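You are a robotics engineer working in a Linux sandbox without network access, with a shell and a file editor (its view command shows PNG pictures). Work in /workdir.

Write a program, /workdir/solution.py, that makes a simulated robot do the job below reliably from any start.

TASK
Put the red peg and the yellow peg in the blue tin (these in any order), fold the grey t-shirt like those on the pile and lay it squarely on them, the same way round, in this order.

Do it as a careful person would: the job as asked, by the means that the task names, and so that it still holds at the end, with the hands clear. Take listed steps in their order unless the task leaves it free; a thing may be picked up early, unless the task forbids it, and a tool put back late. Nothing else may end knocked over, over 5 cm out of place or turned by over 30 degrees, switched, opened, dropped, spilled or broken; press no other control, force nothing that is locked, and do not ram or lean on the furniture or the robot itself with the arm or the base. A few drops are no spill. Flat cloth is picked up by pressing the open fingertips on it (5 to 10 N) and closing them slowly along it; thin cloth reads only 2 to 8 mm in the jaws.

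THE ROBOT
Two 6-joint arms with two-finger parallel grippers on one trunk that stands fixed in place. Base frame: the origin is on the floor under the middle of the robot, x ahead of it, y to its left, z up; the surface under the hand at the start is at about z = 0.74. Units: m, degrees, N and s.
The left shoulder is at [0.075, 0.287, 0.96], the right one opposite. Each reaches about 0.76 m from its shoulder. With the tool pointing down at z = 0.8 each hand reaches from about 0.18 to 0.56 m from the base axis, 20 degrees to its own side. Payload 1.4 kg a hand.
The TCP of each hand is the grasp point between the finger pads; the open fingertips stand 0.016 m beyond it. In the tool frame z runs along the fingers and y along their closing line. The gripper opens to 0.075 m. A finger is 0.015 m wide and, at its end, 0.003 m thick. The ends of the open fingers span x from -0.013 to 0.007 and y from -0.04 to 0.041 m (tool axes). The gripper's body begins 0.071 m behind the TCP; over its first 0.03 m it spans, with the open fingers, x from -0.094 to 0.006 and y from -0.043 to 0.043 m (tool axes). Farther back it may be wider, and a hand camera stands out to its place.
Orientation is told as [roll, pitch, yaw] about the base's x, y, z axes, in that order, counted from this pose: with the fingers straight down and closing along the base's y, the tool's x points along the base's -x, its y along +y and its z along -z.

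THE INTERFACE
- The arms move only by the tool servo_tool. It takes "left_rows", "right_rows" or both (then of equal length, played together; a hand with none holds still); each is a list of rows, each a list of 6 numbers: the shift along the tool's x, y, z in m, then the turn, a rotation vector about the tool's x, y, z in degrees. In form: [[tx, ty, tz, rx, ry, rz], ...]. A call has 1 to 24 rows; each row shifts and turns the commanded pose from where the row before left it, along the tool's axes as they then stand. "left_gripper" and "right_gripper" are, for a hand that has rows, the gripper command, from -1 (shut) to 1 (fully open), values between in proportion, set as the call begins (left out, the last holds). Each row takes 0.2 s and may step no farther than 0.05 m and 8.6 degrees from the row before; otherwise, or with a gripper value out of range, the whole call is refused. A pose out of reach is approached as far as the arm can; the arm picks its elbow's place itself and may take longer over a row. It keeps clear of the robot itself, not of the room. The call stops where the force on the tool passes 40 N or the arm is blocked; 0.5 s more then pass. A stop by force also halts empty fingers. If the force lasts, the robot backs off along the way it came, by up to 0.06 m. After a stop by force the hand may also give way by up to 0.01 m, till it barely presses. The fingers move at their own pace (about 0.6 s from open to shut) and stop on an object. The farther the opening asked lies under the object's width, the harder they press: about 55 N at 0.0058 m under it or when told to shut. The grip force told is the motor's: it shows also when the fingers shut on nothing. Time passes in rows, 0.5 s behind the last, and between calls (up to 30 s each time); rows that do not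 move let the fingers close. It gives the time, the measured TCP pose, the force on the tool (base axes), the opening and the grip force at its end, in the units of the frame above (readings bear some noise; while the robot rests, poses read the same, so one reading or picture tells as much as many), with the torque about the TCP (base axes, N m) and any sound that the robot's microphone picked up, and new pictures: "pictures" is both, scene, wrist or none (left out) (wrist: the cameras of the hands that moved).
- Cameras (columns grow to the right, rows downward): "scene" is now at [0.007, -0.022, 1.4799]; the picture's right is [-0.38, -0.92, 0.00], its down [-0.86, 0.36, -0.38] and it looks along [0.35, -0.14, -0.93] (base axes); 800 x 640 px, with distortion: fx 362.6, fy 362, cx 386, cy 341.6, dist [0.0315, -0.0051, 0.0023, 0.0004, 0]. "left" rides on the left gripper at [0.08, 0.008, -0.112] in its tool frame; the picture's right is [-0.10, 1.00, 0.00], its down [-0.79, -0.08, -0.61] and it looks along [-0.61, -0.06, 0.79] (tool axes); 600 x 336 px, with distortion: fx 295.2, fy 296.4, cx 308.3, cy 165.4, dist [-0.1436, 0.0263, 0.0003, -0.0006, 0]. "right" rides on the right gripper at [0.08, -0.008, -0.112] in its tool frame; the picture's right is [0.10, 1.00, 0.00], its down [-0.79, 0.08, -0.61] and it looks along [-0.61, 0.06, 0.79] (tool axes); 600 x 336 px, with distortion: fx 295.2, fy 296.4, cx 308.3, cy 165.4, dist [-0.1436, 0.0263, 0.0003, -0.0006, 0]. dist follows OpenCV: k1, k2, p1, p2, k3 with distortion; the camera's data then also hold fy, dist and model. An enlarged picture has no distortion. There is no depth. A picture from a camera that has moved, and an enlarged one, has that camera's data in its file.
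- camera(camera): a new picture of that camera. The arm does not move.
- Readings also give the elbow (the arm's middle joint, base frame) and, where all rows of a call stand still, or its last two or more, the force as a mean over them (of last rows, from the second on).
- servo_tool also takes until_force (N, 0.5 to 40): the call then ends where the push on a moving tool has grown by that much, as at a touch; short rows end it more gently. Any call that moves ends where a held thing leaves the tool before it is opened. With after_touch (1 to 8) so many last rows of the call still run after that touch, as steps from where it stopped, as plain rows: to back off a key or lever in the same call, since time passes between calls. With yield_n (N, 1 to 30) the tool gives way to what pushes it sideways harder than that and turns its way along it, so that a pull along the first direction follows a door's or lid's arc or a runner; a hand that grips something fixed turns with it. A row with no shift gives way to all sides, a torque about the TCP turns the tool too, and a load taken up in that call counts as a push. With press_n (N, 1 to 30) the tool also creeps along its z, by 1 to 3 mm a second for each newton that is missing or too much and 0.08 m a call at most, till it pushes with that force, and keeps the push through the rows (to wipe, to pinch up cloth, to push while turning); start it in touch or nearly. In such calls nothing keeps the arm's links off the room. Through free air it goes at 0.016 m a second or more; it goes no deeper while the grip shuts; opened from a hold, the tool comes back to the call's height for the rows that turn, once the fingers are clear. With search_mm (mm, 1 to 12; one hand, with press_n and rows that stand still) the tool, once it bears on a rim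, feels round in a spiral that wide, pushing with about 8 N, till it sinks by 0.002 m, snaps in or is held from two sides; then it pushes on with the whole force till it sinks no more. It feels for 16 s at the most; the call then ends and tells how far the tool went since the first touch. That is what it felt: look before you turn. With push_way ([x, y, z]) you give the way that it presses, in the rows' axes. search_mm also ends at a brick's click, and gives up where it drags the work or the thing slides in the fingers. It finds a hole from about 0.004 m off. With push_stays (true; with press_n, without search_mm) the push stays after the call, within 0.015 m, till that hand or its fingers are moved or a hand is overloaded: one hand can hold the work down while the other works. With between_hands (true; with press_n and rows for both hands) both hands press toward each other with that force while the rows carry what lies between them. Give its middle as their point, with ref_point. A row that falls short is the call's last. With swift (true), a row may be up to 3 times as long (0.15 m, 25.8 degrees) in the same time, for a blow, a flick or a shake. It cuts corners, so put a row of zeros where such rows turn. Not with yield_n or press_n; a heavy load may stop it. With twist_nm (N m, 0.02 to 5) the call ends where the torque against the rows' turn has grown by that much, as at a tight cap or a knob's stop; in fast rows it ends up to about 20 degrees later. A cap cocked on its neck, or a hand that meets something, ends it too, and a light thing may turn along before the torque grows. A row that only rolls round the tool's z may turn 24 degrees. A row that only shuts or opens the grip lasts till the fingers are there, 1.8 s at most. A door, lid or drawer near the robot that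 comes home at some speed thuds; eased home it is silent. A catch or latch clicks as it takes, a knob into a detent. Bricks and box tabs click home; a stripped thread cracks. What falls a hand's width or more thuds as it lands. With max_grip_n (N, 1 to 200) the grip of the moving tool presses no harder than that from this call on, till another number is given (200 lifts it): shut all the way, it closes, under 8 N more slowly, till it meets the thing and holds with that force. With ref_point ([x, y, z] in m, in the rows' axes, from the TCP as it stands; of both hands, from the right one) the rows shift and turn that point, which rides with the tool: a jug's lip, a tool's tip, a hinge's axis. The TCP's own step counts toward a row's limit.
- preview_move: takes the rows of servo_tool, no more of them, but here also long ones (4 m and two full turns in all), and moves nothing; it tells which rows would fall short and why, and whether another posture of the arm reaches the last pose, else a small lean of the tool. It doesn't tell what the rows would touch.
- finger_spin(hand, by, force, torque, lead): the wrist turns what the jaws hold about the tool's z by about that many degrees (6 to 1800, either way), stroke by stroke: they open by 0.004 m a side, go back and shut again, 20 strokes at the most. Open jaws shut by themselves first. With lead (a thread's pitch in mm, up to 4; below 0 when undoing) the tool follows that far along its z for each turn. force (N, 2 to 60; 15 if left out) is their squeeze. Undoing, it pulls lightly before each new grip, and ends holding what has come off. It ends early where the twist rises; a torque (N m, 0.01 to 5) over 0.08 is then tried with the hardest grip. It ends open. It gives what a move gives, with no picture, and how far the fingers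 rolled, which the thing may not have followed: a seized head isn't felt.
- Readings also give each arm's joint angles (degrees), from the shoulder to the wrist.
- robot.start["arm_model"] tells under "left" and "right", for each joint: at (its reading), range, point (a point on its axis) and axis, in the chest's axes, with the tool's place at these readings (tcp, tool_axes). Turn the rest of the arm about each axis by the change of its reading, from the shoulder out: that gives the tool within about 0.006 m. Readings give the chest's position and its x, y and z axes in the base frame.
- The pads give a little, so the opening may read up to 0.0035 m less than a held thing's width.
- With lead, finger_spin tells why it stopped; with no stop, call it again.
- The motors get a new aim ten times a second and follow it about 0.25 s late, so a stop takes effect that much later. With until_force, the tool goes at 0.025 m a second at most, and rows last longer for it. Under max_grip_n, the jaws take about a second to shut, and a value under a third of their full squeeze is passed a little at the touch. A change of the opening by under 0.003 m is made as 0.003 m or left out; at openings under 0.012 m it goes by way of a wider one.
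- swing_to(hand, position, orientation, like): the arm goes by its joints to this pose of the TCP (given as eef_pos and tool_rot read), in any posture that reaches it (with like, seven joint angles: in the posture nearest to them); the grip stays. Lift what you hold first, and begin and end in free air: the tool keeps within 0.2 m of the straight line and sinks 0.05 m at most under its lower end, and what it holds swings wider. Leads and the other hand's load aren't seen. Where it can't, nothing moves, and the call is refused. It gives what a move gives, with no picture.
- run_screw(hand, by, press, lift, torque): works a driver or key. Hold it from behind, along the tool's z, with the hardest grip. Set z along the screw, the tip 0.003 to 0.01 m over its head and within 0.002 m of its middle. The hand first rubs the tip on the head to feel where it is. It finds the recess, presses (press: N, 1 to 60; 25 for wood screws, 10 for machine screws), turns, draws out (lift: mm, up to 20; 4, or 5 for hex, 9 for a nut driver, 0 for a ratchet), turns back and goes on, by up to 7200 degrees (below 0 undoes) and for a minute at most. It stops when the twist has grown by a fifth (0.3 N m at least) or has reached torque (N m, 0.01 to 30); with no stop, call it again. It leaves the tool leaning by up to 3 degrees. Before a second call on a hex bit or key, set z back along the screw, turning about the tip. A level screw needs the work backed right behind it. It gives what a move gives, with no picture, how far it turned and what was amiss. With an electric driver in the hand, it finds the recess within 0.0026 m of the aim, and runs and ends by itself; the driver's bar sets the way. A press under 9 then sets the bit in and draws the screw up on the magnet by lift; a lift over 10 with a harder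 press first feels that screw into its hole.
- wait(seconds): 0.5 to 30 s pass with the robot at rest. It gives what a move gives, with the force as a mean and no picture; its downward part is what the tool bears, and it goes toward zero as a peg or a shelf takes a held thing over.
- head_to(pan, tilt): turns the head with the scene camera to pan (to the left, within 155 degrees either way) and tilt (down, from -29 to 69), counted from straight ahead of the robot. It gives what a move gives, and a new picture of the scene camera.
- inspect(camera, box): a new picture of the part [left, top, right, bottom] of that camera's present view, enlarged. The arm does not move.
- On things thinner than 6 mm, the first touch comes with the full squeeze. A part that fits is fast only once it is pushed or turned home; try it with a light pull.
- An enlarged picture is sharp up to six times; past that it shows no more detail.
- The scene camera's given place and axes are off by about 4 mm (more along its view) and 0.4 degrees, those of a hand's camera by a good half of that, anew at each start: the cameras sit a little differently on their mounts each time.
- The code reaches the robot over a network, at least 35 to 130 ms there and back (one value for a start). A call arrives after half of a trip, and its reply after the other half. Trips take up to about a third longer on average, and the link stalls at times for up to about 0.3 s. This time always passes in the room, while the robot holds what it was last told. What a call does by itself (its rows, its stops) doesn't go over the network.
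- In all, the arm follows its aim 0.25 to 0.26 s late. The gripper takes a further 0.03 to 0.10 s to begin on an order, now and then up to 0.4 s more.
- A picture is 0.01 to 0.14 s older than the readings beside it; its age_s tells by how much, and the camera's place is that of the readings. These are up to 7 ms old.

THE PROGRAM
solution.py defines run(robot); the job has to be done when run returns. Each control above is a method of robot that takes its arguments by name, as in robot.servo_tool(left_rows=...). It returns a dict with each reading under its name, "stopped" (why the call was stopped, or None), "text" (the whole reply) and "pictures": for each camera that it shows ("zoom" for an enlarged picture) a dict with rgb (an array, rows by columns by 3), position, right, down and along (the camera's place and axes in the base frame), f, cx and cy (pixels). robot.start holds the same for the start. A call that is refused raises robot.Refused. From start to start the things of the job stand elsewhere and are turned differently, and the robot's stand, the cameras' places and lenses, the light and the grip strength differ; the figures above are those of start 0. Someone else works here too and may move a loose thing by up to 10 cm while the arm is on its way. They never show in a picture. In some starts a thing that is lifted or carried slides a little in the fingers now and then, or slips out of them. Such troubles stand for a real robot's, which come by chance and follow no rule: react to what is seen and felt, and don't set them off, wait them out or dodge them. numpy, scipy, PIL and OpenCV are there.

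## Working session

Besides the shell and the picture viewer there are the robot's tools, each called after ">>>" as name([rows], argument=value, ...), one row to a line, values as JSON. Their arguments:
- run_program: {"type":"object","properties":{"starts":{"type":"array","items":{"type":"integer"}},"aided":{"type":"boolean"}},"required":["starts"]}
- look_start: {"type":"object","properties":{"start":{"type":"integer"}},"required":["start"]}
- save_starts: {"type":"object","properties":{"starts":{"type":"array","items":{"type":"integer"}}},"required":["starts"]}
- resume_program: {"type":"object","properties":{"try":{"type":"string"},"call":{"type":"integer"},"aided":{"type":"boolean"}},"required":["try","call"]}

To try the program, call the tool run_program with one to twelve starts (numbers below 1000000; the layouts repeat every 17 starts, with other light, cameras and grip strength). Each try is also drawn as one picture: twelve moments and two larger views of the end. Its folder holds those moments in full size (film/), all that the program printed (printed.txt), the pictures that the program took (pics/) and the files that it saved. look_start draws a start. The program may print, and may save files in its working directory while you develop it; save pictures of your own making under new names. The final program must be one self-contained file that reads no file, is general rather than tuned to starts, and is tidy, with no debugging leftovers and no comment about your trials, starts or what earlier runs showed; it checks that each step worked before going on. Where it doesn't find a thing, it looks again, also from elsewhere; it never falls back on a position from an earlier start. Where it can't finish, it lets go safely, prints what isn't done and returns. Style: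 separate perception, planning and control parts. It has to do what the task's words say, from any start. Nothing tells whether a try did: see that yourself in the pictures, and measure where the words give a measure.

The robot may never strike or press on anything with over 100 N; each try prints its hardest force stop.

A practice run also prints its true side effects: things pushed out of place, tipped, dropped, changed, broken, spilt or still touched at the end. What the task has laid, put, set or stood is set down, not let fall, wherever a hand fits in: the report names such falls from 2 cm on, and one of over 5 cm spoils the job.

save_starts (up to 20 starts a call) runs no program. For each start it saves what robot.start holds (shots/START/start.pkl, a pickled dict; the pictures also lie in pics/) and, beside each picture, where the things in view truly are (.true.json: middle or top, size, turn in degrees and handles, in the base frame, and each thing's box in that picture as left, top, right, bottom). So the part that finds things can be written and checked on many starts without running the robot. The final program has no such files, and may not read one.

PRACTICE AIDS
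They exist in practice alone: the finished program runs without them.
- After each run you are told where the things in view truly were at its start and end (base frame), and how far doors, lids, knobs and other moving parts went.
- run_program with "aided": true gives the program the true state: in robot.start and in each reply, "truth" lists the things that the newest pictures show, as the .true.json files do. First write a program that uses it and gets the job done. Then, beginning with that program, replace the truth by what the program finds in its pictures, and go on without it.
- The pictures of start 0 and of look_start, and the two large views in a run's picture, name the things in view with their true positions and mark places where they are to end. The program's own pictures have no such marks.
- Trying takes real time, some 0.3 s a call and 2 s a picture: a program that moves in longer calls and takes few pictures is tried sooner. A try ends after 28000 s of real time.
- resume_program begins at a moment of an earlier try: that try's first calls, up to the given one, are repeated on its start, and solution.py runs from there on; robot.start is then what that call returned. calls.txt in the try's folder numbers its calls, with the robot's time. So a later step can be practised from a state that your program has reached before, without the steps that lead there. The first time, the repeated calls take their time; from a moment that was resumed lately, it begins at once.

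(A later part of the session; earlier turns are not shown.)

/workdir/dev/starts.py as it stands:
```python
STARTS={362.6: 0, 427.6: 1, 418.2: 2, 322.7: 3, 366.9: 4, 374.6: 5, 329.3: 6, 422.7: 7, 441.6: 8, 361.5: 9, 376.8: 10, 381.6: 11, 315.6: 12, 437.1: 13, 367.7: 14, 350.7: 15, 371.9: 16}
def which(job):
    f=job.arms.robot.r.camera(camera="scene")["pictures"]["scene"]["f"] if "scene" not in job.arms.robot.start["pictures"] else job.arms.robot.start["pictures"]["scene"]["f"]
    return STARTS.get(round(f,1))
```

>>> run_program(starts=[0,3,7,8,1,9], aided=true)

```text
start 0: the program ran to its end; ended at 277 s after 151 calls; force stops 0; side effects: work tee is still touched; picture: runs/032_start0/film.png
truly, at the start (base frame, m): red peg middle [0.343, 0.074, 0.748], turned -112.0 degrees; peg tin top [0.628, 0.171, 0.744], turned -102.0 degrees; yellow peg middle [0.43, 0.079, 0.748], turned -90.0 degrees; grey t-shirt middle [0.444, -0.18, 0.742], its own corners (two of the hem, then the upper outer ends) [[0.184, -0.362, 0.742], [0.184, 0.002, 0.743], [0.571, 0.095, 0.743], [0.571, -0.455, 0.743]], the middle of its top edge [0.668, -0.18, 0.742], 100% lying open; hessian middle [0.332, 0.334, 0.759], its own corners [[0.314, 0.443, 0.743], [0.346, 0.346, 0.743], [0.417, 0.236, 0.743], [0.229, 0.319, 0.743]], 35% lying open; folded grey t-shirt middle [0.317, -0.538, 0.771], turned -91.0 degrees
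truly, at the end (base frame, m): red peg middle [0.628, 0.192, 0.752], turned -2.0 degrees; peg tin top [0.628, 0.171, 0.744], turned -102.0 degrees; yellow peg middle [0.626, 0.164, 0.752], turned -7.0 degrees; grey t-shirt middle [0.172, -0.466, 0.795], its own corners (two of the hem, then the upper outer ends) [[0.323, -0.324, 0.758], [0.372, -0.358, 0.758], [0.085, -0.488, 0.802], [0.102, -0.44, 0.698]], the middle of its top edge [0.096, -0.519, 0.897], 28% lying open; hessian middle [0.332, 0.334, 0.759], its own corners [[0.314, 0.443, 0.743], [0.346, 0.346, 0.743], [0.417, 0.236, 0.743], [0.229, 0.319, 0.743]], 35% lying open; folded grey t-shirt middle [0.317, -0.538, 0.771], turned -91.0 degrees; folded grey t-shirt middle [0.326, -0.547, 0.75], turned -93.0 degrees; short fence middle [0.53, 0.37, 0.758], turned -90.0 degrees; long fence middle [0.495, 0.635, 0.759], turned -90.0 degrees; short fence middle [0.58, 0.37, 0.758], turned -90.0 degrees; long fence middle [0.545, 0.635, 0.758], turned -90.0 degrees
SETBACK fold its shoulders over the left hand did not get where it was sent

start 3: the program ran to its end; ended at 116 s after 70 calls; force stops 0; side effects: work tee is still touched; picture: runs/032_start3/film.png
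truly, at the start (base frame, m): red peg middle [0.313, 0.151, 0.748], turned -85.0 degrees; peg tin top [0.655, 0.287, 0.744], turned -95.0 degrees; yellow peg middle [0.406, 0.149, 0.748], turned -92.0 degrees; grey t-shirt middle [0.444, -0.08, 0.742], its own corners (two of the hem, then the upper outer ends) [[0.184, -0.262, 0.742], [0.184, 0.102, 0.743], [0.571, 0.195, 0.743], [0.571, -0.355, 0.743]], the middle of its top edge [0.668, -0.08, 0.742], 100% lying open; hessian middle [0.332, 0.434, 0.759], its own corners [[0.314, 0.543, 0.743], [0.346, 0.446, 0.743], [0.417, 0.336, 0.743], [0.229, 0.419, 0.743]], 35% lying open; short fence middle [0.53, 0.47, 0.758], turned -90.0 degrees; blue tin middle [0.655, 0.287, 0.757], turned -95.0 degrees; short fence middle [0.58, 0.47, 0.758], turned -90.0 degrees
truly, at the end (base frame, m): red peg middle [0.663, 0.307, 0.752], turned -7.0 degrees; peg tin top [0.656, 0.287, 0.744], turned -94.0 degrees; yellow peg middle [0.662, 0.275, 0.752], turned -8.0 degrees; grey t-shirt middle [0.257, -0.506, 0.8], its own corners (two of the hem, then the upper outer ends) [[0.107, -0.421, 0.666], [0.095, -0.527, 0.941], [0.316, -0.603, 0.75], [0.449, -0.342, 0.741]], the middle of its top edge [0.447, -0.565, 0.757], 59% lying open; hessian middle [0.332, 0.434, 0.759], its own corners [[0.314, 0.543, 0.743], [0.346, 0.446, 0.743], [0.417, 0.336, 0.743], [0.229, 0.419, 0.743]], 35% lying open; folded grey t-shirt middle [0.34, -0.455, 0.771], turned -88.0 degrees; folded grey t-shirt middle [0.349, -0.461, 0.75], turned -91.0 degrees; short fence middle [0.53, 0.47, 0.758], turned -90.0 degrees; short fence middle [0.58, 0.47, 0.758], turned -90.0 degrees
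SETBACK fold the shirt's left side in the shirt slipped out of the left hand
END 'NoneType' object has no attribute 'origin'

start 7: the program ran to its end; ended at 251 s after 151 calls; force stops 0; side effects: none; picture: runs/032_start7/film.png
truly, at the start (base frame, m): red peg middle [0.335, 0.014, 0.748], turned -121.0 degrees; peg tin top [0.688, 0.079, 0.744], turned -115.0 degrees; yellow peg middle [0.402, 0.022, 0.748], turned -86.0 degrees; grey t-shirt middle [0.444, -0.23, 0.742], its own corners (two of the hem, then the upper outer ends) [[0.184, -0.412, 0.742], [0.184, -0.048, 0.743], [0.571, 0.045, 0.743], [0.571, -0.505, 0.743]], the middle of its top edge [0.668, -0.23, 0.742], 100% lying open; long fence middle [0.495, 0.585, 0.759], turned -90.0 degrees; hessian middle [0.332, 0.284, 0.759], its own corners [[0.314, 0.393, 0.743], [0.346, 0.296, 0.743], [0.417, 0.186, 0.743], [0.229, 0.269, 0.743]], 35% lying open; long fence middle [0.545, 0.585, 0.758], turned -90.0 degrees; short fence middle [0.53, 0.32, 0.758], turned -90.0 degrees; short fence middle [0.58, 0.32, 0.758], turned -90.0 degrees; casting frame leaflet middle [0.734, 0.505, 0.873], turned -90.0 degrees; folded grey t-shirt middle [0.359, -0.607, 0.771], turned -99.0 degrees; folded grey t-shirt middle [0.367, -0.623, 0.75], turned -101.0 degrees
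truly, at the end (base frame, m): red peg middle [0.684, 0.097, 0.752], turned -31.0 degrees; peg tin top [0.682, 0.082, 0.744], turned -113.0 degrees; yellow peg middle [0.676, 0.072, 0.752], turned -24.0 degrees; grey t-shirt middle [0.426, -0.091, 0.749], its own corners (two of the hem, then the upper outer ends) [[0.612, 0.009, 0.754], [0.642, -0.043, 0.756], [0.317, -0.082, 0.75], [0.332, -0.161, 0.76]], the middle of its top edge [0.226, -0.129, 0.742], 43% lying open; hessian middle [0.332, 0.284, 0.759], its own corners [[0.314, 0.393, 0.743], [0.346, 0.296, 0.743], [0.417, 0.186, 0.743], [0.229, 0.269, 0.743]], 35% lying open; folded grey t-shirt middle [0.359, -0.607, 0.771], turned -99.0 degrees; folded grey t-shirt middle [0.367, -0.623, 0.75], turned -101.0 degrees; long fence middle [0.495, 0.585, 0.759], turned -90.0 degrees; short fence middle [0.53, 0.32, 0.758], turned -90.0 degrees; long fence middle [0.545, 0.585, 0.758], turned -90.0 degrees; short fence middle [0.58, 0.32, 0.758], turned -90.0 degrees
SETBACK fold its shoulders over the left hand found nothing to press on

start 8: the program ran to its end; ended at 265 s after 152 calls; force stops 1, the hardest at 40 N; side effects: work tee is still touched; red peg was let fall 4 cm into its place; picture: runs/032_start8/film.png
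truly, at the start (base frame, m): red peg middle [0.429, 0.123, 0.748], turned -99.0 degrees; peg tin top [0.797, 0.155, 0.744], turned -57.0 degrees; yellow peg middle [0.501, 0.135, 0.748], turned -89.0 degrees; grey t-shirt middle [0.544, -0.13, 0.742], its own corners (two of the hem, then the upper outer ends) [[0.284, -0.312, 0.742], [0.284, 0.052, 0.743], [0.671, 0.145, 0.743], [0.671, -0.405, 0.743]], the middle of its top edge [0.768, -0.13, 0.742], 100% lying open; hessian middle [0.432, 0.384, 0.759], its own corners [[0.414, 0.493, 0.743], [0.446, 0.396, 0.743], [0.517, 0.286, 0.743], [0.329, 0.369, 0.743]], 35% lying open
truly, at the end (base frame, m): red peg middle [0.802, 0.158, 0.752], turned -23.0 degrees; peg tin top [0.795, 0.154, 0.744], turned -57.0 degrees; yellow peg middle [0.779, 0.151, 0.752], turned -25.0 degrees; grey t-shirt middle [0.33, 0.322, 0.812], its own corners (two of the hem, then the upper outer ends) [[0.512, 0.204, 0.762], [0.478, 0.139, 0.757], [0.275, 0.388, 0.874], [0.303, 0.371, 0.852]], the middle of its top edge [0.231, 0.433, 0.904], 37% lying open; hessian middle [0.432, 0.385, 0.759], its own corners [[0.414, 0.493, 0.743], [0.446, 0.396, 0.743], [0.5, 0.309, 0.755], [0.329, 0.369, 0.743]], 32% lying open; folded grey t-shirt middle [0.411, -0.484, 0.771], turned -96.0 degrees; folded grey t-shirt middle [0.419, -0.498, 0.75], turned -98.0 degrees
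SETBACK fold its shoulders over a move was stopped (stopped in row 1 (right hand): the force on the tool passed its limit at 40 N (the readings are from after the stop); the commanded pose is now the measured one)

start 1: the program ran to its end; ended at 266 s after 145 calls; force stops 1, the hardest at 40 N; side effects: none; picture: runs/032_start1/film.png
truly, at the start (base frame, m): red peg middle [0.329, 0.105, 0.748], turned 145.0 degrees; peg tin top [0.618, 0.217, 0.744], turned -102.0 degrees; yellow peg middle [0.476, 0.113, 0.748], turned -65.0 degrees; grey t-shirt middle [0.494, -0.13, 0.742], its own corners (two of the hem, then the upper outer ends) [[0.234, -0.312, 0.742], [0.234, 0.052, 0.743], [0.621, 0.145, 0.743], [0.621, -0.405, 0.743]], the middle of its top edge [0.718, -0.13, 0.742], 100% lying open; hessian middle [0.382, 0.384, 0.759], its own corners [[0.364, 0.493, 0.743], [0.396, 0.396, 0.743], [0.467, 0.286, 0.743], [0.279, 0.369, 0.743]], 35% lying open; long fence middle [0.545, 0.685, 0.759], turned -90.0 degrees; short fence middle [0.58, 0.42, 0.758], turned -90.0 degrees; long fence middle [0.595, 0.685, 0.758], turned -90.0 degrees; short fence middle [0.63, 0.42, 0.758], turned -90.0 degrees
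truly, at the end (base frame, m): red peg middle [0.618, 0.235, 0.752], turned 174.0 degrees; peg tin top [0.618, 0.22, 0.744], turned -103.0 degrees; yellow peg middle [0.61, 0.199, 0.752], turned -18.0 degrees; grey t-shirt middle [0.449, -0.032, 0.748], its own corners (two of the hem, then the upper outer ends) [[0.655, 0.011, 0.771], [0.685, -0.018, 0.758], [0.348, 0.004, 0.749], [0.341, -0.095, 0.759]], the middle of its top edge [0.235, -0.052, 0.742], 46% lying open; hessian middle [0.382, 0.384, 0.759], its own corners [[0.364, 0.493, 0.743], [0.396, 0.396, 0.743], [0.467, 0.286, 0.743], [0.279, 0.369, 0.743]], 35% lying open; folded grey t-shirt middle [0.389, -0.505, 0.771], turned -81.0 degrees; folded grey t-shirt middle [0.403, -0.504, 0.75], turned -83.0 degrees; short fence middle [0.58, 0.42, 0.758], turned -90.0 degrees
SETBACK fold its shoulders over a move was stopped (stopped in row 1 (left hand): the force on the tool passed its limit at 40 N (the readings are from after the stop); the commanded pose is now the measured one)

start 9: the program ran to its end; ended at 112 s after 68 calls; force stops 0; side effects: cf short0 tipped; work tee is still touched; picture: runs/032_start9/film.png
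truly, at the start (base frame, m): red peg middle [0.312, 0.053, 0.748], turned -75.0 degrees; peg tin top [0.662, 0.122, 0.744], turned -90.0 degrees; yellow peg middle [0.45, 0.089, 0.748], turned -84.0 degrees; grey t-shirt middle [0.444, -0.18, 0.742], its own corners (two of the hem, then the upper outer ends) [[0.184, -0.362, 0.742], [0.184, 0.002, 0.743], [0.571, 0.095, 0.743], [0.571, -0.455, 0.743]], the middle of its top edge [0.668, -0.18, 0.742], 100% lying open; hessian middle [0.332, 0.334, 0.759], its own corners [[0.314, 0.443, 0.743], [0.346, 0.346, 0.743], [0.417, 0.236, 0.743], [0.229, 0.319, 0.743]], 35% lying open; long fence middle [0.495, 0.635, 0.759], turned -90.0 degrees; short fence middle [0.53, 0.37, 0.758], turned -90.0 degrees; long fence middle [0.545, 0.635, 0.758], turned -90.0 degrees; short fence middle [0.58, 0.37, 0.758], turned -90.0 degrees; casting frame leaflet middle [0.734, 0.555, 0.873], turned -90.0 degrees; folded grey t-shirt middle [0.304, -0.494, 0.771], turned -85.0 degrees; folded grey t-shirt middle [0.317, -0.498, 0.75], turned -88.0 degrees
truly, at the end (base frame, m): red peg middle [0.662, 0.142, 0.752], turned -3.0 degrees; peg tin top [0.662, 0.122, 0.744], turned -90.0 degrees; yellow peg middle [0.67, 0.112, 0.752], turned -3.0 degrees; grey t-shirt middle [0.372, 0.23, 0.793], its own corners (two of the hem, then the upper outer ends) [[0.36, -0.061, 0.742], [0.239, 0.15, 0.744], [0.257, 0.419, 0.976], [0.588, 0.137, 0.754]], the middle of its top edge [0.465, 0.327, 0.81], 52% lying open; hessian middle [0.328, 0.338, 0.761], its own corners [[0.315, 0.445, 0.743], [0.346, 0.346, 0.743], [0.377, 0.275, 0.77], [0.229, 0.319, 0.743]], 28% lying open; folded grey t-shirt middle [0.304, -0.494, 0.771], turned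 -85.0 degrees; short fence middle [0.483, 0.379, 0.751], turned -100.0 degrees; folded grey t-shirt middle [0.317, -0.498, 0.75], turned -88.0 degrees; short fence middle [0.539, 0.382, 0.759], turned -120.0 degrees; long fence middle [0.495, 0.635, 0.759], turned -90.0 degrees; long fence middle [0.545, 0.635, 0.758], turned -90.0 degrees
SETBACK fold the shirt's left side in the shirt slipped out of the right hand
END 'NoneType' object has no attribute 'origin'
```

```bash
cd /workdir && wc -l src/*.py dev/*.py && cat src/1_base.py && cat dev/cfg.py dev/hook.py dev/mk.sh
```

```text
   180 src/1_base.py
   455 src/2_see.py
   373 src/3_plan.py
   163 src/4_act.py
   272 src/5_job.py
    25 dev/cal.py
    46 dev/cal2.py
    32 dev/cal3.py
    12 dev/cfg.py
    50 dev/cfg_flip.py
    10 dev/exp.py
    34 dev/exp_b.py
    18 dev/fitarm.py
    36 dev/fitmap.py
    67 dev/hook.py
    20 dev/kin0.py
   131 dev/lib.py
    15 dev/list.py
    13 dev/show.py
     4 dev/starts.py
     9 dev/surv.py
    16 dev/t1.py
    20 dev/t2.py
    18 dev/t3.py
    13 dev/t4.py
    16 dev/t5.py
    12 dev/t6.py
    26 dev/t7.py
    15 dev/topv.py
    42 dev/util.py
  2143 total
"""Put two pegs in a tin, fold a t-shirt like those on a pile and lay it on the pile.

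The shirt lies face down with its collar away from the robot. Its sides are folded in, the strip
is turned round on the table, and its shoulders are folded over onto its hem. That leaves it face
up with the collar away from the robot. It is then drawn onto the pile by one corner.

Lengths are in m, angles in degrees and forces in N. A garment's own frame has u towards the
collar and v to the left of that.
"""
import re
from dataclasses import dataclass

import cv2
import numpy as np
from scipy import ndimage
from scipy.optimize import least_squares
from scipy.spatial.transform import Rotation

# ======================================================================================
# The things and the robot
# ======================================================================================

TABLE = 0.74
LAYER = 0.003                              # one thickness of the shirt
PEG_SIZE = np.array([0.076, 0.02, 0.016])
TIN_INSIDE = np.array([0.104, 0.094])
TIN_WALL, TIN_FLOOR, TIN_RIM = 0.003, 0.744, 0.775
FOLDED_SIZE = np.array([0.244, 0.215])
PILE_TOP = 0.781
# The left half of the flat shirt, from the hem's corner round the sleeve to the collar.
HALF_SHIRT = np.array([(0, 0.182), (0.288, 0.182), (0.276, 0.216), (0.376, 0.279),
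                       (0.386, 0.273), (0.444, 0.169), (0.481, 0.073), (0.495, 0.057),
                       (0.481, 0.03), (0.477, 0)])
SHIRT_LENGTH = HALF_SHIRT[:, 0].max()
NECK = HALF_SHIRT[-1, 0]

SIDE = {"left": 1, "right": -1}
OTHER = {"left": "right", "right": "left"}
SHOULDER = {hand: np.array([0.06, 0.3 * side, 0.96]) for hand, side in SIDE.items()}
PLATE_FRONT, PLATE_TOP, PLATE_HALF_WIDTH = 0.165, 0.877, 0.49    # the space kept round the arms' plate
FULL_OPENING = 0.075
FINGERTIP = np.array([-0.003, 0, 0.016])   # in the tool frame
TOOL_DOWN = np.diag([-1.0, 1.0, -1.0])


class Setback(Exception):
    """A step did not work."""


# ======================================================================================
# Geometry
# ======================================================================================

def wrap(angle, period=360):
    return (angle + period / 2) % period - period / 2


def heading(vector):
    return float(np.degrees(np.arctan2(vector[1], vector[0])))


def direction(angle):
    return np.array([np.cos(np.radians(angle)), np.sin(np.radians(angle))])


def distance(a, b):
    """Distance between two points, seen from above."""
    return float(np.hypot(a[0] - b[0], a[1] - b[1]))


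def at_height(points, z):
    points = np.asarray(points, float)[..., :2]
    return np.concatenate([points, np.full(points.shape[:-1] + (1,), z)], axis=-1)


def signed_distance(polygon, points):
    """Distances of points from a polygon's outline, negative inside it."""
    edges = np.roll(polygon, -1, axis=0) - polygon
    spokes = np.reshape(points, (-1, 1, 2)) - polygon
    along = np.clip((spokes * edges).sum(-1) / ((edges ** 2).sum(-1) + 1e-18), 0, 1)
    gaps = np.linalg.norm(spokes - along[..., None] * edges, axis=-1).min(axis=1)
    straddles = (spokes[..., 1] < 0) != (spokes[..., 1] < edges[:, 1])
    leftward = edges[:, 0] * spokes[..., 1] > edges[:, 1] * spokes[..., 0]
    inside = (straddles & (leftward == (edges[:, 1] > 0))).sum(axis=1) % 2 == 1
    return np.where(inside, -gaps, gaps)


def robust_fit(misfit, guess, spread, scales):
    """Parameters within about spread of guess that make most of misfit's values small."""
    guess, spread = np.asarray(guess, float), np.asarray(spread, float)
    step = np.zeros(len(guess))
    for scale in scales:
        def residuals(step):
            errors = misfit(guess + step * spread) / scale
            return np.r_[0.6 * np.sign(errors) * np.sqrt(np.log1p(errors ** 2)), step]
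        step = least_squares(residuals, step, xtol=1e-4, ftol=1e-4, max_nfev=40).x
    return guess + step * spread


@dataclass(frozen=True)
class Frame:
    """A place and a direction on the table."""
    origin: np.ndarray
    yaw: float

    @property
    def axes(self):
        return np.array([direction(self.yaw), direction(self.yaw + 90)])

    def to_base(self, points):
        return self.origin + np.asarray(points, float) @ self.axes

    def to_own(self, points):
        return (np.asarray(points, float)[..., :2] - self.origin) @ self.axes.T


@dataclass(frozen=True)
class Box(Frame):
    """A rectangle on the table, with its origin in the middle."""
    size: np.ndarray

    def corner(self, signs):
        return self.to_base(np.multiply(signs, self.size) / 2)

    @property
    def polygon(self):
        return self.corner([(1, 1), (-1, 1), (-1, -1), (1, -1)])


def tool_axes(yaw, tilt=0.0, roll=0.0):
    """The tool's axes. Tilt points the fingers along yaw, roll points them to the left of it."""
    angles = np.stack(np.broadcast_arrays(roll, np.negative(tilt), yaw), axis=-1)
    return Rotation.from_euler("xyz", angles, degrees=True).as_matrix() @ TOOL_DOWN


def tip_offset(axes):
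    """From the TCP to the middle of the fingertips, at the height of their lower edge."""
    return axes @ FINGERTIP - 0.01 * np.abs(axes[..., 2, :1]) * [0, 0, 1]


@dataclass(frozen=True)
class Pose:
    """Where a hand's fingertips are and how its tool is turned."""
    tip: np.ndarray
    axes: np.ndarray

    @property
    def tcp(self):
        return self.tip - tip_offset(self.axes)

    @property
    def angles(self):
        """Yaw, tilt and roll."""
        roll, pitch, yaw = Rotation.from_matrix(self.axes @ TOOL_DOWN).as_euler("xyz", degrees=True)
        return np.array([yaw, -pitch, roll])

    def shifted(self, shift):
        return Pose(self.tip + shift, self.axes)

    def raised(self, height):
        return self.shifted([0, 0, height])

    def turn_to(self, other):
        """The rotation vector, about the tool's axes, that gives the other pose's axes."""
        return Rotation.from_matrix(self.axes.T @ other.axes).as_rotvec(degrees=True)

    def towards(self, other, share):
        turn = Rotation.from_rotvec(self.turn_to(other) * share, degrees=True).as_matrix()
        return Pose(self.tip + (other.tip - self.tip) * share, self.axes @ turn)


def shirt_polygon(left_fold=None):
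    """The flat shirt's outline; left_fold is the v of its left fold at hem and shoulder."""
    left = HALF_SHIRT
    if left_fold is not None:
        shoulder = np.interp(left_fold[1], HALF_SHIRT[:3:-1, 1], HALF_SHIRT[:3:-1, 0])
        left = np.vstack([(0, left_fold[0]), (shoulder, left_fold[1]), HALF_SHIRT[6:]])
    return np.vstack([left, HALF_SHIRT[-2::-1] * [1, -1]])




TRACE="find_flat_shirt find_half_folded_shirt find_bundle find_pile find_strip_end plan_work_place find_table_edge tin_from_hand"
WATCH=("grey t-shirt",)
STEPS=range(8)
FROM_SIDE,INSIDE,ROLL,END_OPENING,AWAY,LET_GO=0.022,0.01,-15,0.05,0.02,0.028
def SETUP(job):
    global FROM_SIDE,INSIDE,ROLL,END_OPENING,AWAY,LET_GO
    V={0:0,3:1,7:0,8:1,1:2,9:2}[which(job)]
    if V==1: INSIDE,END_OPENING,AWAY,LET_GO=0.004,0.05,0.0,0.06
    if V==2: INSIDE,ROLL,AWAY,LET_GO=0.007,-30,0.01,0.05
def FINISH(job): job.eyes.close_up(job.bundle.origin,0.25)


# ---------------------------------------------------------------- DEV HOOK
import pickle, traceback, time as _time
np.set_printoptions(precision=4, suppress=True, linewidth=220)
_LOG = open("log.txt", "w")
def log(*a): print(*a, file=_LOG, flush=True)
def short(v):
    if isinstance(v, Box): return f"Box({v.origin},{v.yaw:.1f},{v.size})"
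    if isinstance(v, Frame): return f"Frame({v.origin},{v.yaw:.1f})"
    if isinstance(v, Outline): return f"Outline(area {v.area:.4f})"
    if isinstance(v, Pose): return f"Pose({v.tip},{np.round(v.angles)})"
    if isinstance(v, tuple): return "(" + ", ".join(map(short, v)) + ")"
    return str(v)
def traced(name):
    f = globals()[name]
    def g(*a, **k):
        r = f(*a, **k); log(f"   > {name}: {short(r)}"); return r
    globals()[name] = g
for _n in TRACE.split(): traced(_n)
_follow=Arms.follow
def follow(self,paths,*a,**k):
    try: return _follow(self,paths,*a,**k)
    finally: log("      d",*[f"{h[0]}{np.round(1000*(self.pose(h).tip-p[-1].tip))}" for h,p in paths.items()])
Arms.follow=follow
_rf=robust_fit
def robust_fit(m,g,sp,sc):
    r=_rf(m,g,sp,sc)
    if len(r)==6 and sc[0]==20 and len(sc)==4: log("   > fit",np.round(r[:3]*1000),np.round(r[3:],1),len(m(r)),np.mean(np.abs(m(r))<4).round(2))
    return r
class Proxy:
    def __init__(s, r): s.r = r; s.start = r.start; s.Refused = r.Refused; s.n = 0; s.truth = None; s.pics = []
    def __getattr__(s, name):
        def call(**k):
            r = getattr(s.r, name)(**k); s.n += 1
            o = f"{s.n:3d} {r.get('clock', 0):6.1f} {name[:5]}"
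            if name == "servo_tool":
                for h in SIDE:
                    if h + "_rows" in k:
                        a = tool_axes(r[h + "_tool_rot"][2], -r[h + "_tool_rot"][1], r[h + "_tool_rot"][0])
                        p = Pose(np.array(r[h + "_eef_pos"]) + tip_offset(a), a)
                        o += f" {h[0]}{len(k[h + '_rows'])} {np.round(p.tip, 3)} {np.round(p.angles)} F{np.round(r[h + '_ft_force'])} w{r[h + '_grip_width'] * 1000:.1f} g{r[h + '_grasp_force']:.0f}"
                if "press_n" in k: o += " P"
            for c in r.get("pictures", {}): o += " pic:" + c
            log(o, r.get("stopped") or "")
            for l in r["text"].split("\n"):
                if l and not l.startswith(("left_", "right_", "clock", "chest", "head", "left joints", "right joints", "stops so", "stopped in")) and name == "servo_tool": log("      !", l[:250])
            if r.get("truth") and ("scene" in r["pictures"] or "zoom" in r["pictures"]):
                t = [(t["name"], t.get("own_corners"), t.get("neck"), t.get("top_z")) if t["name"] == "grey t-shirt" else (t["name"], t.get("centre", t.get("top")), t["yaw"], t.get("tilt")) for t in r["truth"] if t["name"] in WATCH]
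                if t != s.truth and t: log("      T", *t)
                s.truth = t
            return r
        return call
def run(robot):
    robot = Proxy(robot); job = Job(robot)
    SETUP(job)
    for i, (name, step) in enumerate(job.steps()):
        if i not in STEPS: continue
        log(f"== {i} {name}; after call {robot.n}; tin={short(job.tin)} shirt={short(job.shirt)} bundle={short(job.bundle)} pile={short(job.pile)}")
        try: step()
        except (Setback, robot.Refused) as e:
            log("SETBACK", e); print("SETBACK", name, e); break
        except Exception:
            log(traceback.format_exc()); print("CRASH", traceback.format_exc()[-600:]); break
    log(f"== end; after call {robot.n}; tin={short(job.tin)} shirt={short(job.shirt)} bundle={short(job.bundle)} pile={short(job.pile)}")
    try: job.arms.park(); FINISH(job)
    except Exception as e: print('END',e)
cd /workdir
if [ "$1" = final ]; then cat src/[1-5]_*.py > solution.py; else cat src/[1-5]_*.py dev/starts.py dev/cfg.py dev/hook.py > solution.py; fi
python -m py_compile solution.py
```

```bash
cd /workdir && cat src/4_act.py
```

```text
# ======================================================================================
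# Control
# ======================================================================================

class Arms:
    """Moves the hands. Poses are true ones: the readings' known error is allowed for."""

    MOST_ROWS = 24

    def __init__(self, robot):
        self.robot, self.reply = robot, robot.start
        self.error = {hand: np.zeros(3) for hand in SIDE}

    def reading(self, hand):
        roll, pitch, yaw = self.reply[hand + "_tool_rot"]
        axes = tool_axes(yaw, -pitch, roll)
        return Pose(np.array(self.reply[hand + "_eef_pos"]) + tip_offset(axes), axes)

    def pose(self, hand):
        read = self.reading(hand)
        return read.shifted(self.error[hand] + sag(hand, read.tip))

    def opening(self, hand):
        return self.reply[hand + "_grip_width"]

    def holds(self, hand):
        return self.opening(hand) > 0.0008

    def correct(self, hand, shift):
        """Take note that the fingertips truly lie that far from where they are read."""
        read = self.reading(hand)
        self.error[hand] = shift - sag(hand, read.tip)

    def look(self, hand):
        return Picture(self.robot.camera(camera=hand)["pictures"][hand])

    def _play(self, rows, grips, **options):
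        """Play the rows; tell how many were done before one fell short."""
        grips = {hand + "_gripper": float(np.clip(2 * width / FULL_OPENING - 1, -1, 1))
                 for hand, width in (grips or {}).items()}
        count = len(next(iter(rows.values())))
        for first in range(0, count, self.MOST_ROWS):
            part = {hand + "_rows": rows[hand][first:first + self.MOST_ROWS] for hand in rows}
            self.reply = self.robot.servo_tool(**part, **grips, **options)
            stopped = self.reply["stopped"]
            if stopped and "left the tool" in stopped:
                return count
            if stopped:
                raise Setback(f"a move was stopped ({stopped})")
            short = re.search(r"as far as the arm can: row (\d+)", self.reply["text"])
            if short:
                return first + int(short.group(1)) - 1
        return count

    def _rows(self, stages, step, turn):
        """The rows from where the hands have got to through the stages, and each row's stage."""
        now = {hand: self.reading(hand) for hand in stages[0]}
        rows, stage_of_row = {hand: [] for hand in now}, []
        for index, stage in enumerate(stages):
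            goals = {hand: goal.shifted(-self.error[hand] - sag(hand, goal.tip))
                     for hand, goal in stage.items()}
            count = int(np.ceil(max(max(np.linalg.norm(goal.tcp - now[hand].tcp) / step,
                                        np.linalg.norm(now[hand].turn_to(goal)) / turn, 1)
                                    for hand, goal in goals.items())))
            for hand, goal in goals.items():
                poses = [now[hand].towards(goal, share) for share in np.linspace(0, 1, count + 1)]
                rows[hand] += [np.r_[(b.tcp - a.tcp) @ a.axes, a.turn_to(b)].tolist()
                               for a, b in zip(poses, poses[1:])]
            stage_of_row += [index] * count
            now = goals
        return rows, stage_of_row

    def follow(self, paths, step=0.025, turn=7.0, grips=None, rest=0, **options):
        """Move the hands through their poses together; a pose that they can't reach is left out."""
        stages = [dict(zip(paths, goals)) for goals in zip(*paths.values())]
        while stages:
            rows, stage_of_row = self._rows(stages, step, turn)
            done = self._play({hand: rows[hand] + [[0] * 6] * rest for hand in rows}, grips, **options)
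            stages = stages[stage_of_row[done] + 1:] if done < len(stage_of_row) else []
        for hand, path in paths.items():
            if np.linalg.norm(self.pose(hand).tip - path[-1].tip) > 0.04:
                raise Setback(f"the {hand} hand did not get where it was sent")

    def go(self, goals, **options):
        self.follow({hand: [goal] for hand, goal in goals.items()}, **options)

    def settle(self, goals):
        """Take out what the soft joints have left of the way to the goals."""
        if any(np.linalg.norm(self.pose(hand).tip - goal.tip) > 0.003 for hand, goal in goals.items()):
            self.go(goals)

    def stay(self, hands, rows=1, grips=None, **options):
        self._play({hand: [[0] * 6] * rows for hand in hands}, grips, **options)

    def travel(self, goals, height=TRAVEL_HEIGHT, step=0.04, grips=None):
        paths = {hand: route(hand, self.pose(hand), goal, height) for hand, goal in goals.items()}
        self.follow(paths, step=step, turn=8.0, grips=grips)

    def park(self):
        self.error = {hand: np.zeros(3) for hand in SIDE}
        away = {hand: pose for hand, pose in PARKED.items()
                if np.linalg.norm(self.pose(hand).tip - pose.tip) > 0.03}
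        if away:
            self.travel(away)

    def pressing(self, hand, force):
        """The options of a call that keeps the hand pressed down."""
        return {"press_n": force, "push_way": (-self.reading(hand).axes[2]).tolist()}

    def touch_down(self, hand, pose, force):
        """Bring the fingertips down on what lies at the pose, till they sink no more."""
        self.go({hand: pose.raised(0.004)}, rest=3, **self.pressing(hand, force))
        for _ in range(4):
            before = self.pose(hand).tip[2]
            self.stay([hand], 2, **self.pressing(hand, force))
            if before - self.pose(hand).tip[2] < 0.003:
                return
        raise Setback(f"the {hand} hand found nothing to press on")

    def pinch(self, hand, pose, opening, middle):
        """Press the open fingertips on cloth and close them along it; tell whether they hold.

        Closing draws the cloth outward from its middle, so it is first pushed inward by as much.
        """
        self.go({hand: pose.raised(0.016)}, grips={hand: opening}, rest=1)
        for _ in range(2):
            if distance(self.pose(hand).tip, pose.tip) > 0.004:
                self.go({hand: pose.raised(0.014)}, rest=1)
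        self.touch_down(hand, pose, 7)
        self.error[hand][2] += TABLE + 0.003 - self.pose(hand).tip[2]
        slack = at_height(inward_finger(pose, middle) * opening / 2, 0)
        self.go({hand: self.pose(hand).shifted(slack)}, step=0.008, **self.pressing(hand, 7))
        for width in (0.03, 0.012):
            if width < opening - 0.015:
                self.stay([hand], grips={hand: width}, **self.pressing(hand, 7))
        self.stay([hand], grips={hand: 0})
        return self.holds(hand)

    def rise(self, shifts):
        """Shift the hands a little, each its own way, and lift them clear."""
        paths = {}
        for hand, shift in shifts.items():
            out = self.pose(hand).shifted(at_height(shift, 0.008))
            paths[hand] = [within_reach(hand, out), hand_pose(hand, out.raised(0.06).tip, *out.angles)]
        self.follow(paths)

    def let_go(self, aways, opening=0.028):
        """Open the hands and draw them out of the cloth."""
        self.stay(aways, grips={hand: opening for hand in aways})
        self.rise(aways)

    def push_along(self, paths, opening, force=6):
        """Press the open fingertips on folded cloth and take it along the paths over the table."""
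        self.travel({hand: path[0].raised(0.025) for hand, path in paths.items()},
                    grips={hand: opening for hand in paths})
        for hand, path in paths.items():
            self.touch_down(hand, path[0], force)
        offsets = {hand: self.pose(hand).tip - path[0].tip for hand, path in paths.items()}
        self.follow({hand: [pose.shifted(offsets[hand]) for pose in path[1:]] for hand, path in paths.items()},
                    step=0.015, turn=6.0, press_n=force)
        self.rise({hand: np.zeros(2) for hand in paths})
```

```bash
cd /workdir && cat src/5_job.py
```

```text
# ======================================================================================
# The job
# ======================================================================================

class Job:
    """The steps of the job. Each looks before it acts and checks what came of it."""

    PEG_HAND = "left"

    def __init__(self, robot):
        self.arms, self.eyes = Arms(robot), Eyes(robot)
        self.tin = None         # the inside of the tin
        self.shirt = None       # the frame at the shirt's hem, while its sides are folded
        self.bundle = None      # the shirt's rectangle after that, with u towards the collar
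        self.pile = None

    def survey(self, name, finder, place=None, radius=0.35):
        self.arms.park()
        return self.eyes.find(name, finder, place, radius)

    # ------------------------------------------------------------------------ pegs

    def locate_tin(self):
        rough = self.tin or self.survey("blue tin", find_tin)
        self.tin = self.survey("blue tin", find_tin, rough.origin, 0.22)

    def peg_is_stowed(self, colour):
        self.locate_tin()
        return peg_is_in_tin(self.eyes.close_up(self.tin.origin, 0.15), colour, self.tin)

    def stow_peg(self, colour, lane):
        for _ in range(4):
            if self.peg_is_stowed(colour):
                return
            try:
                self.set_peg_down(colour, self.pick_peg(colour), lane)
            except Setback as setback:
                print(f"{colour} peg: {setback}")
                self.make_safe()
        if not self.peg_is_stowed(colour):
            raise Setback(f"the {colour} peg is not in the tin")

    def pick_peg(self, colour):
        hand, arms = self.PEG_HAND, self.arms
        name = colour + " peg"
        peg = self.survey(name, lambda picture: find_peg(picture, colour),
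                          (self.tin.origin + [0.2, 0.1]) / 2, 0.35)
        for _ in range(3):
            grasp = plan_peg_grasp(hand, peg, self.tin)
            arms.travel({hand: grasp.raised(0.045)}, height=TABLE + 0.07, grips={hand: 0.04})
            seen = find_peg(arms.look(hand), colour)
            if seen is None:
                raise Setback("it is not under the hand")
            aside = abs(peg.to_own(seen.origin)[1]) + 0.001 * abs(wrap(seen.yaw - peg.yaw, 180))
            peg, moved = seen, aside > 0.03 or distance(seen.origin, peg.origin) > 0.03
            if not moved:
                break
        grasp = plan_peg_grasp(hand, peg, self.tin)
        arms.go({hand: grasp.raised(0.02)}, rest=1)
        arms.touch_down(hand, grasp, 3)
        if arms.pose(hand).tip[2] > TABLE + 0.02:
            raise Setback("a finger came down on something")
        arms.error[hand][2] += TABLE - arms.pose(hand).tip[2]
        arms.go({hand: arms.pose(hand).raised(0.004)})
        arms.stay([hand], grips={hand: 0})
        if arms.opening(hand) < 0.005:
            raise Setback("the fingers missed it")
        return HeldPeg.taken(peg, arms.pose(hand))

    def set_peg_down(self, colour, held, lane):
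        hand, arms = self.PEG_HAND, self.arms
        tin = self.tin
        for _ in range(3):
            lookout = plan_tin_lookout(hand, tin, plan_peg_release(hand, tin, held, lane))
            arms.travel({hand: lookout}, height=lookout.tip[2], step=0.03)
            picture, read = arms.look(hand), arms.reading(hand)
            if arms.opening(hand) < 0.005:
                raise Setback("it slipped out of the fingers")
            slid = peg_in_hand(picture, colour, read.tcp + read.axes @ held.middle, read.axes @ held.axes[0])
            held = held.slid(slid or 0)
            seen = tin_from_hand(picture, read.tip, tin)
            if seen is None:
                raise Setback("the tin is not ahead of the hand")
            tin, moved = seen, distance(seen.origin, tin.origin) > 0.035
            if not moved:
                break
        arms.error[hand][:2] = 0
        release = plan_peg_release(hand, tin, held, lane)
        lowest = (release.tcp + held.corners @ release.axes.T)[:, 2].min()
        above = release.raised(max(0, TIN_RIM + 0.012 - min(lowest, release.tip[2])))
        arms.go({hand: above})
        arms.go({hand: release}, step=0.012)
        arms.settle({hand: release})
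        arms.stay([hand], grips={hand: arms.opening(hand) + 0.012})
        arms.go({hand: within_reach(hand, above.shifted(-0.01 * release.axes[:, 2]))})
        arms.travel({hand: lookout.raised(0.06)})

    # ------------------------------------------------------------------------ cloth

    def take_hold(self, pinches, opening, outline, radius):
        """Pinch the cloth at these poses, after setting each hand right by what its camera shows."""
        arms = self.arms
        for hand, pose in pinches.items():
            arms.travel({hand: within_reach(hand, pose.raised(0.04))}, grips={hand: opening})
            error = hand_error(arms.look(hand), arms.reading(hand).tip, outline, radius)
            if error is not None:
                arms.correct(hand, error)
            inward = at_height(direction(heading(outline.middle - pose.tip[:2])), 0)
            if not any(arms.pinch(hand, pose.shifted(deeper * inward), opening, outline.middle)
                       for deeper in (0, 0.005, 0.012)):
                raise Setback(f"the {hand} hand got no hold of the shirt")

    def carry(self, paths, step=0.02):
        self.arms.follow(paths, step=step, grips={hand: 0 for hand in paths})
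        for hand in paths:
            if not self.arms.holds(hand):
                raise Setback(f"the shirt slipped out of the {hand} hand")

    def lay(self, paths, aways, step=0.02):
        self.carry(paths, step)
        self.arms.settle({hand: path[-1] for hand, path in paths.items()})
        self.arms.let_go(aways)

    def fold_left_side(self):
        rough, _ = self.survey("flat shirt", find_flat_shirt)
        self.shirt, outline = self.survey("flat shirt", find_flat_shirt,
                                          rough.to_base([SHIRT_LENGTH / 2, 0]), 0.4)
        place = plan_work_place(self.shirt, self.tin)
        pinches = plan_side_pinches(self.shirt, "left")
        self.take_hold(pinches, SIDE_OPENING, outline, 0.4)
        paths = plan_left_fold(self.shirt, place, pinches)
        self.shirt = place
        self.lay(paths, {hand: place.axes[1] * -0.02 for hand in SIDE})

    def fold_right_side(self):
        self.shirt, outline, left_fold = self.survey(
            "half-folded shirt", lambda picture: find_half_folded_shirt(picture, self.shirt),
            self.shirt.to_base([SHIRT_LENGTH / 2, -0.05]), 0.38)
        pinches = plan_side_pinches(self.shirt, "right")
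        self.take_hold(pinches, SIDE_OPENING, outline, 0.4)
        middle = self.shirt.to_base([NECK / 2, left_fold.mean() - FOLDED_SIZE[1] / 2])
        self.bundle = Box(middle, self.shirt.yaw, np.array([NECK, FOLDED_SIZE[1]]))
        self.lay(plan_right_fold(self.shirt, left_fold, pinches),
                 {hand: self.shirt.axes[1] * 0.02 for hand in SIDE})

    def locate_bundle(self, z=TABLE + 3 * LAYER):
        self.bundle, outline = self.survey(
            "folded shirt", lambda picture: find_bundle(picture, self.bundle, z),
            self.bundle.origin, self.bundle.size[0] / 2 + 0.16)
        return outline

    def turn_round(self):
        """Turn the strip on the table, with both hands pressed on it, till its collar is the near end."""
        self.locate_bundle(TABLE + 2 * LAYER)
        self.locate_pile()
        room = Room(self.eyes.whole(), self.bundle)
        near_end = max(PLATE_FRONT + 0.06, find_table_edge(self.eyes.overview, 0) + 0.025)
        things = [self.pile.polygon, Box(self.tin.origin, self.tin.yaw, TIN_INSIDE + 2 * TIN_WALL).polygon]
        for _ in range(4):
            way = plan_turning_way(self.bundle, near_end, room, things)
            way = [place for place in way if abs(place.yaw - way[0].yaw) < 108]
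            self.arms.push_along(plan_turning_stroke(way), 0.04)
            self.bundle = way[-1]
            self.locate_bundle(TABLE + 2 * LAYER)
            if abs(wrap(self.bundle.yaw - 180)) < 15 and abs(self.bundle.corner((1, 0))[0] - near_end - 0.015) < 0.035:
                return
        raise Setback("the strip did not turn round")

    def fold_shoulders_over(self):
        """Lift the shoulders, which draws the hem within reach, and lay them just beyond the hem."""
        outline = self.locate_bundle(TABLE + 2 * LAYER)
        strip = Box(self.bundle.origin, wrap(self.bundle.yaw - 180), self.bundle.size)
        pinches = plan_end_pinches(outline, -strip.axes[0], FROM_SIDE, INSIDE)
        tips = np.array([pose.tip for pose in pinches.values()])
        half_span = distance(*tips) / 2 + 0.005
        self.take_hold(pinches, END_OPENING, outline, 0.25)
        start, y = tips.mean(axis=0)[:2]
        lane, height, top = Frame(np.array([0, y]), 0.0), 0.27, PLATE_FRONT + 0.055
        yaw = -88
        self.carry(plan_both_hands(lane, [(start + 0.025, TABLE + 0.05), (start + 0.01, TABLE + 0.16), (top, TABLE + height)],
                                   half_span, [(yaw, 25, 0), (yaw, 28, 5), (yaw, 32, 12)]), step=0.025)
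        expected = Frame(lane.to_base([top + NECK - hanging_loss(height, 0.06), 0]), 0.0)
        polygon = Frame(strip.corner((1, 0)), strip.yaw).to_own(outline.contour[::3])
        hem = find_strip_end(self.eyes.close_up(expected.origin, 0.2), polygon, expected) or expected
        end, reach = -0.02, FOLDED_SIZE[0] - 0.025
        profile = [(end - reach * (1 + direction(angle)[0]), TABLE + 0.015 + 0.9 * reach * direction(angle)[1])
                   for angle in (90, 115, 140, 160, 176)]
        self.bundle = Box(hem.to_base([0.02 - FOLDED_SIZE[0] / 2, 0]), hem.yaw, FOLDED_SIZE)
        self.carry(plan_both_hands(hem, profile, half_span, np.linspace((yaw, 25, 0), (yaw + 3, 27, ROLL), 5)), step=0.025)
        self.arms.let_go({hand: hem.axes[0] * AWAY for hand in SIDE}, LET_GO)

    def locate_pile(self):
        def finder(picture):
            return find_pile(picture, self.bundle.origin)
        rough = self.pile or self.survey("pile", finder, self.bundle.origin - [0, 0.25], 0.5)[0]
        self.pile, outline = self.survey("pile", finder, rough.origin, 0.28)
        return outline

    def bring_beside_pile(self):
        """Slide the bundle to where its diagonal is in line with the pile's."""
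        hand = "right"
        self.locate_pile()
        goal = self.pile.to_base(FOLDED_SIZE + 0.01)
        for _ in range(3):
            self.locate_bundle()
            bundle = self.bundle
            turn = wrap(self.pile.yaw - bundle.yaw)
            if distance(bundle.origin, goal) < 0.035 and abs(turn) < 12:
                return
            yaw, tilt, _ = hand_pose(hand, at_height(goal, TABLE + 0.04), azimuth(hand, goal), 10, level=True).angles
            own = self.pile.to_own(bundle.origin)
            corner = self.pile.to_base([max(own[0], FOLDED_SIZE[0]), max(own[1], FOLDED_SIZE[1] + 0.02)])
            stops = [bundle.origin, (corner + (bundle.origin + goal) / 2) / 2,
                     goal + 0.012 * direction(heading(goal - bundle.origin))]
            path = [hand_pose(hand, at_height(stop, TABLE + 0.015), yaw - turn * (1 - share), tilt, level=True)
                    for stop, share in zip(stops, (0, 0.5, 1))]
            self.arms.push_along({hand: path}, FULL_OPENING, force=5)
            self.bundle = Box(goal, self.pile.yaw, bundle.size)

    def draw_onto_pile(self):
        """Draw the bundle onto the pile along their common diagonal, by its near corner."""
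        hand, pile = "right", self.pile
        outline = self.locate_bundle()
        bundle = self.bundle
        outward = direction(heading(bundle.corner((-1, -1)) - bundle.origin))
        pinch = edge_pinch(hand, outline.extreme(outward), outward, 10)
        self.take_hold({hand: pinch}, EDGE_OPENING, outline, 0.2)
        pull = direction(heading(pile.to_base(-bundle.size) - pile.origin))
        end = pile.to_base(-bundle.size / 2) - 0.022 * pull
        start = pinch.tip[:2] + 0.025 * pull
        tips = at_height(np.linspace(start, end, 4), PILE_TOP + 0.022)
        path = hand_path(hand, tips, pinch.angles, (heading(pull) + 90, 25, 8))
        self.bundle = Box(pile.origin, pile.yaw, bundle.size)
        self.lay({hand: path}, {hand: 0.017 * pull}, step=0.015)

    # ------------------------------------------------------------------------ all of it

    def make_safe(self):
        """Set down what the hands hold, let go of it and park."""
        arms = self.arms
        holding = [hand for hand in SIDE if arms.holds(hand) and arms.opening(hand) < 0.024]
        try:
            for hand in holding:
                pose = arms.pose(hand)
                arms.go({hand: pose.raised(min(0, TABLE + 0.02 - pose.tip[2]))})
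        except Setback:
            pass
        arms.let_go({hand: np.zeros(2) for hand in SIDE}, opening=0.04)
        arms.park()

    def steps(self):
        return (("put the red peg in the tin", lambda: self.stow_peg("red", 1)),
                ("put the yellow peg in the tin", lambda: self.stow_peg("yellow", -1)),
                ("fold the shirt's left side in", self.fold_left_side),
                ("fold its right side in", self.fold_right_side),
                ("turn it round", self.turn_round),
                ("fold its shoulders over", self.fold_shoulders_over),
                ("bring it beside the pile", self.bring_beside_pile),
                ("lay it on the pile", self.draw_onto_pile))


def run(robot):
    job = Job(robot)
    steps = job.steps()
    for index, (_, step) in enumerate(steps):
        try:
            step()
        except (Setback, robot.Refused) as setback:
            print(f"Stopped: {setback}. Not done: {'; '.join(name for name, _ in steps[index:])}.")
            job.make_safe()
            return
    job.arms.park()
```

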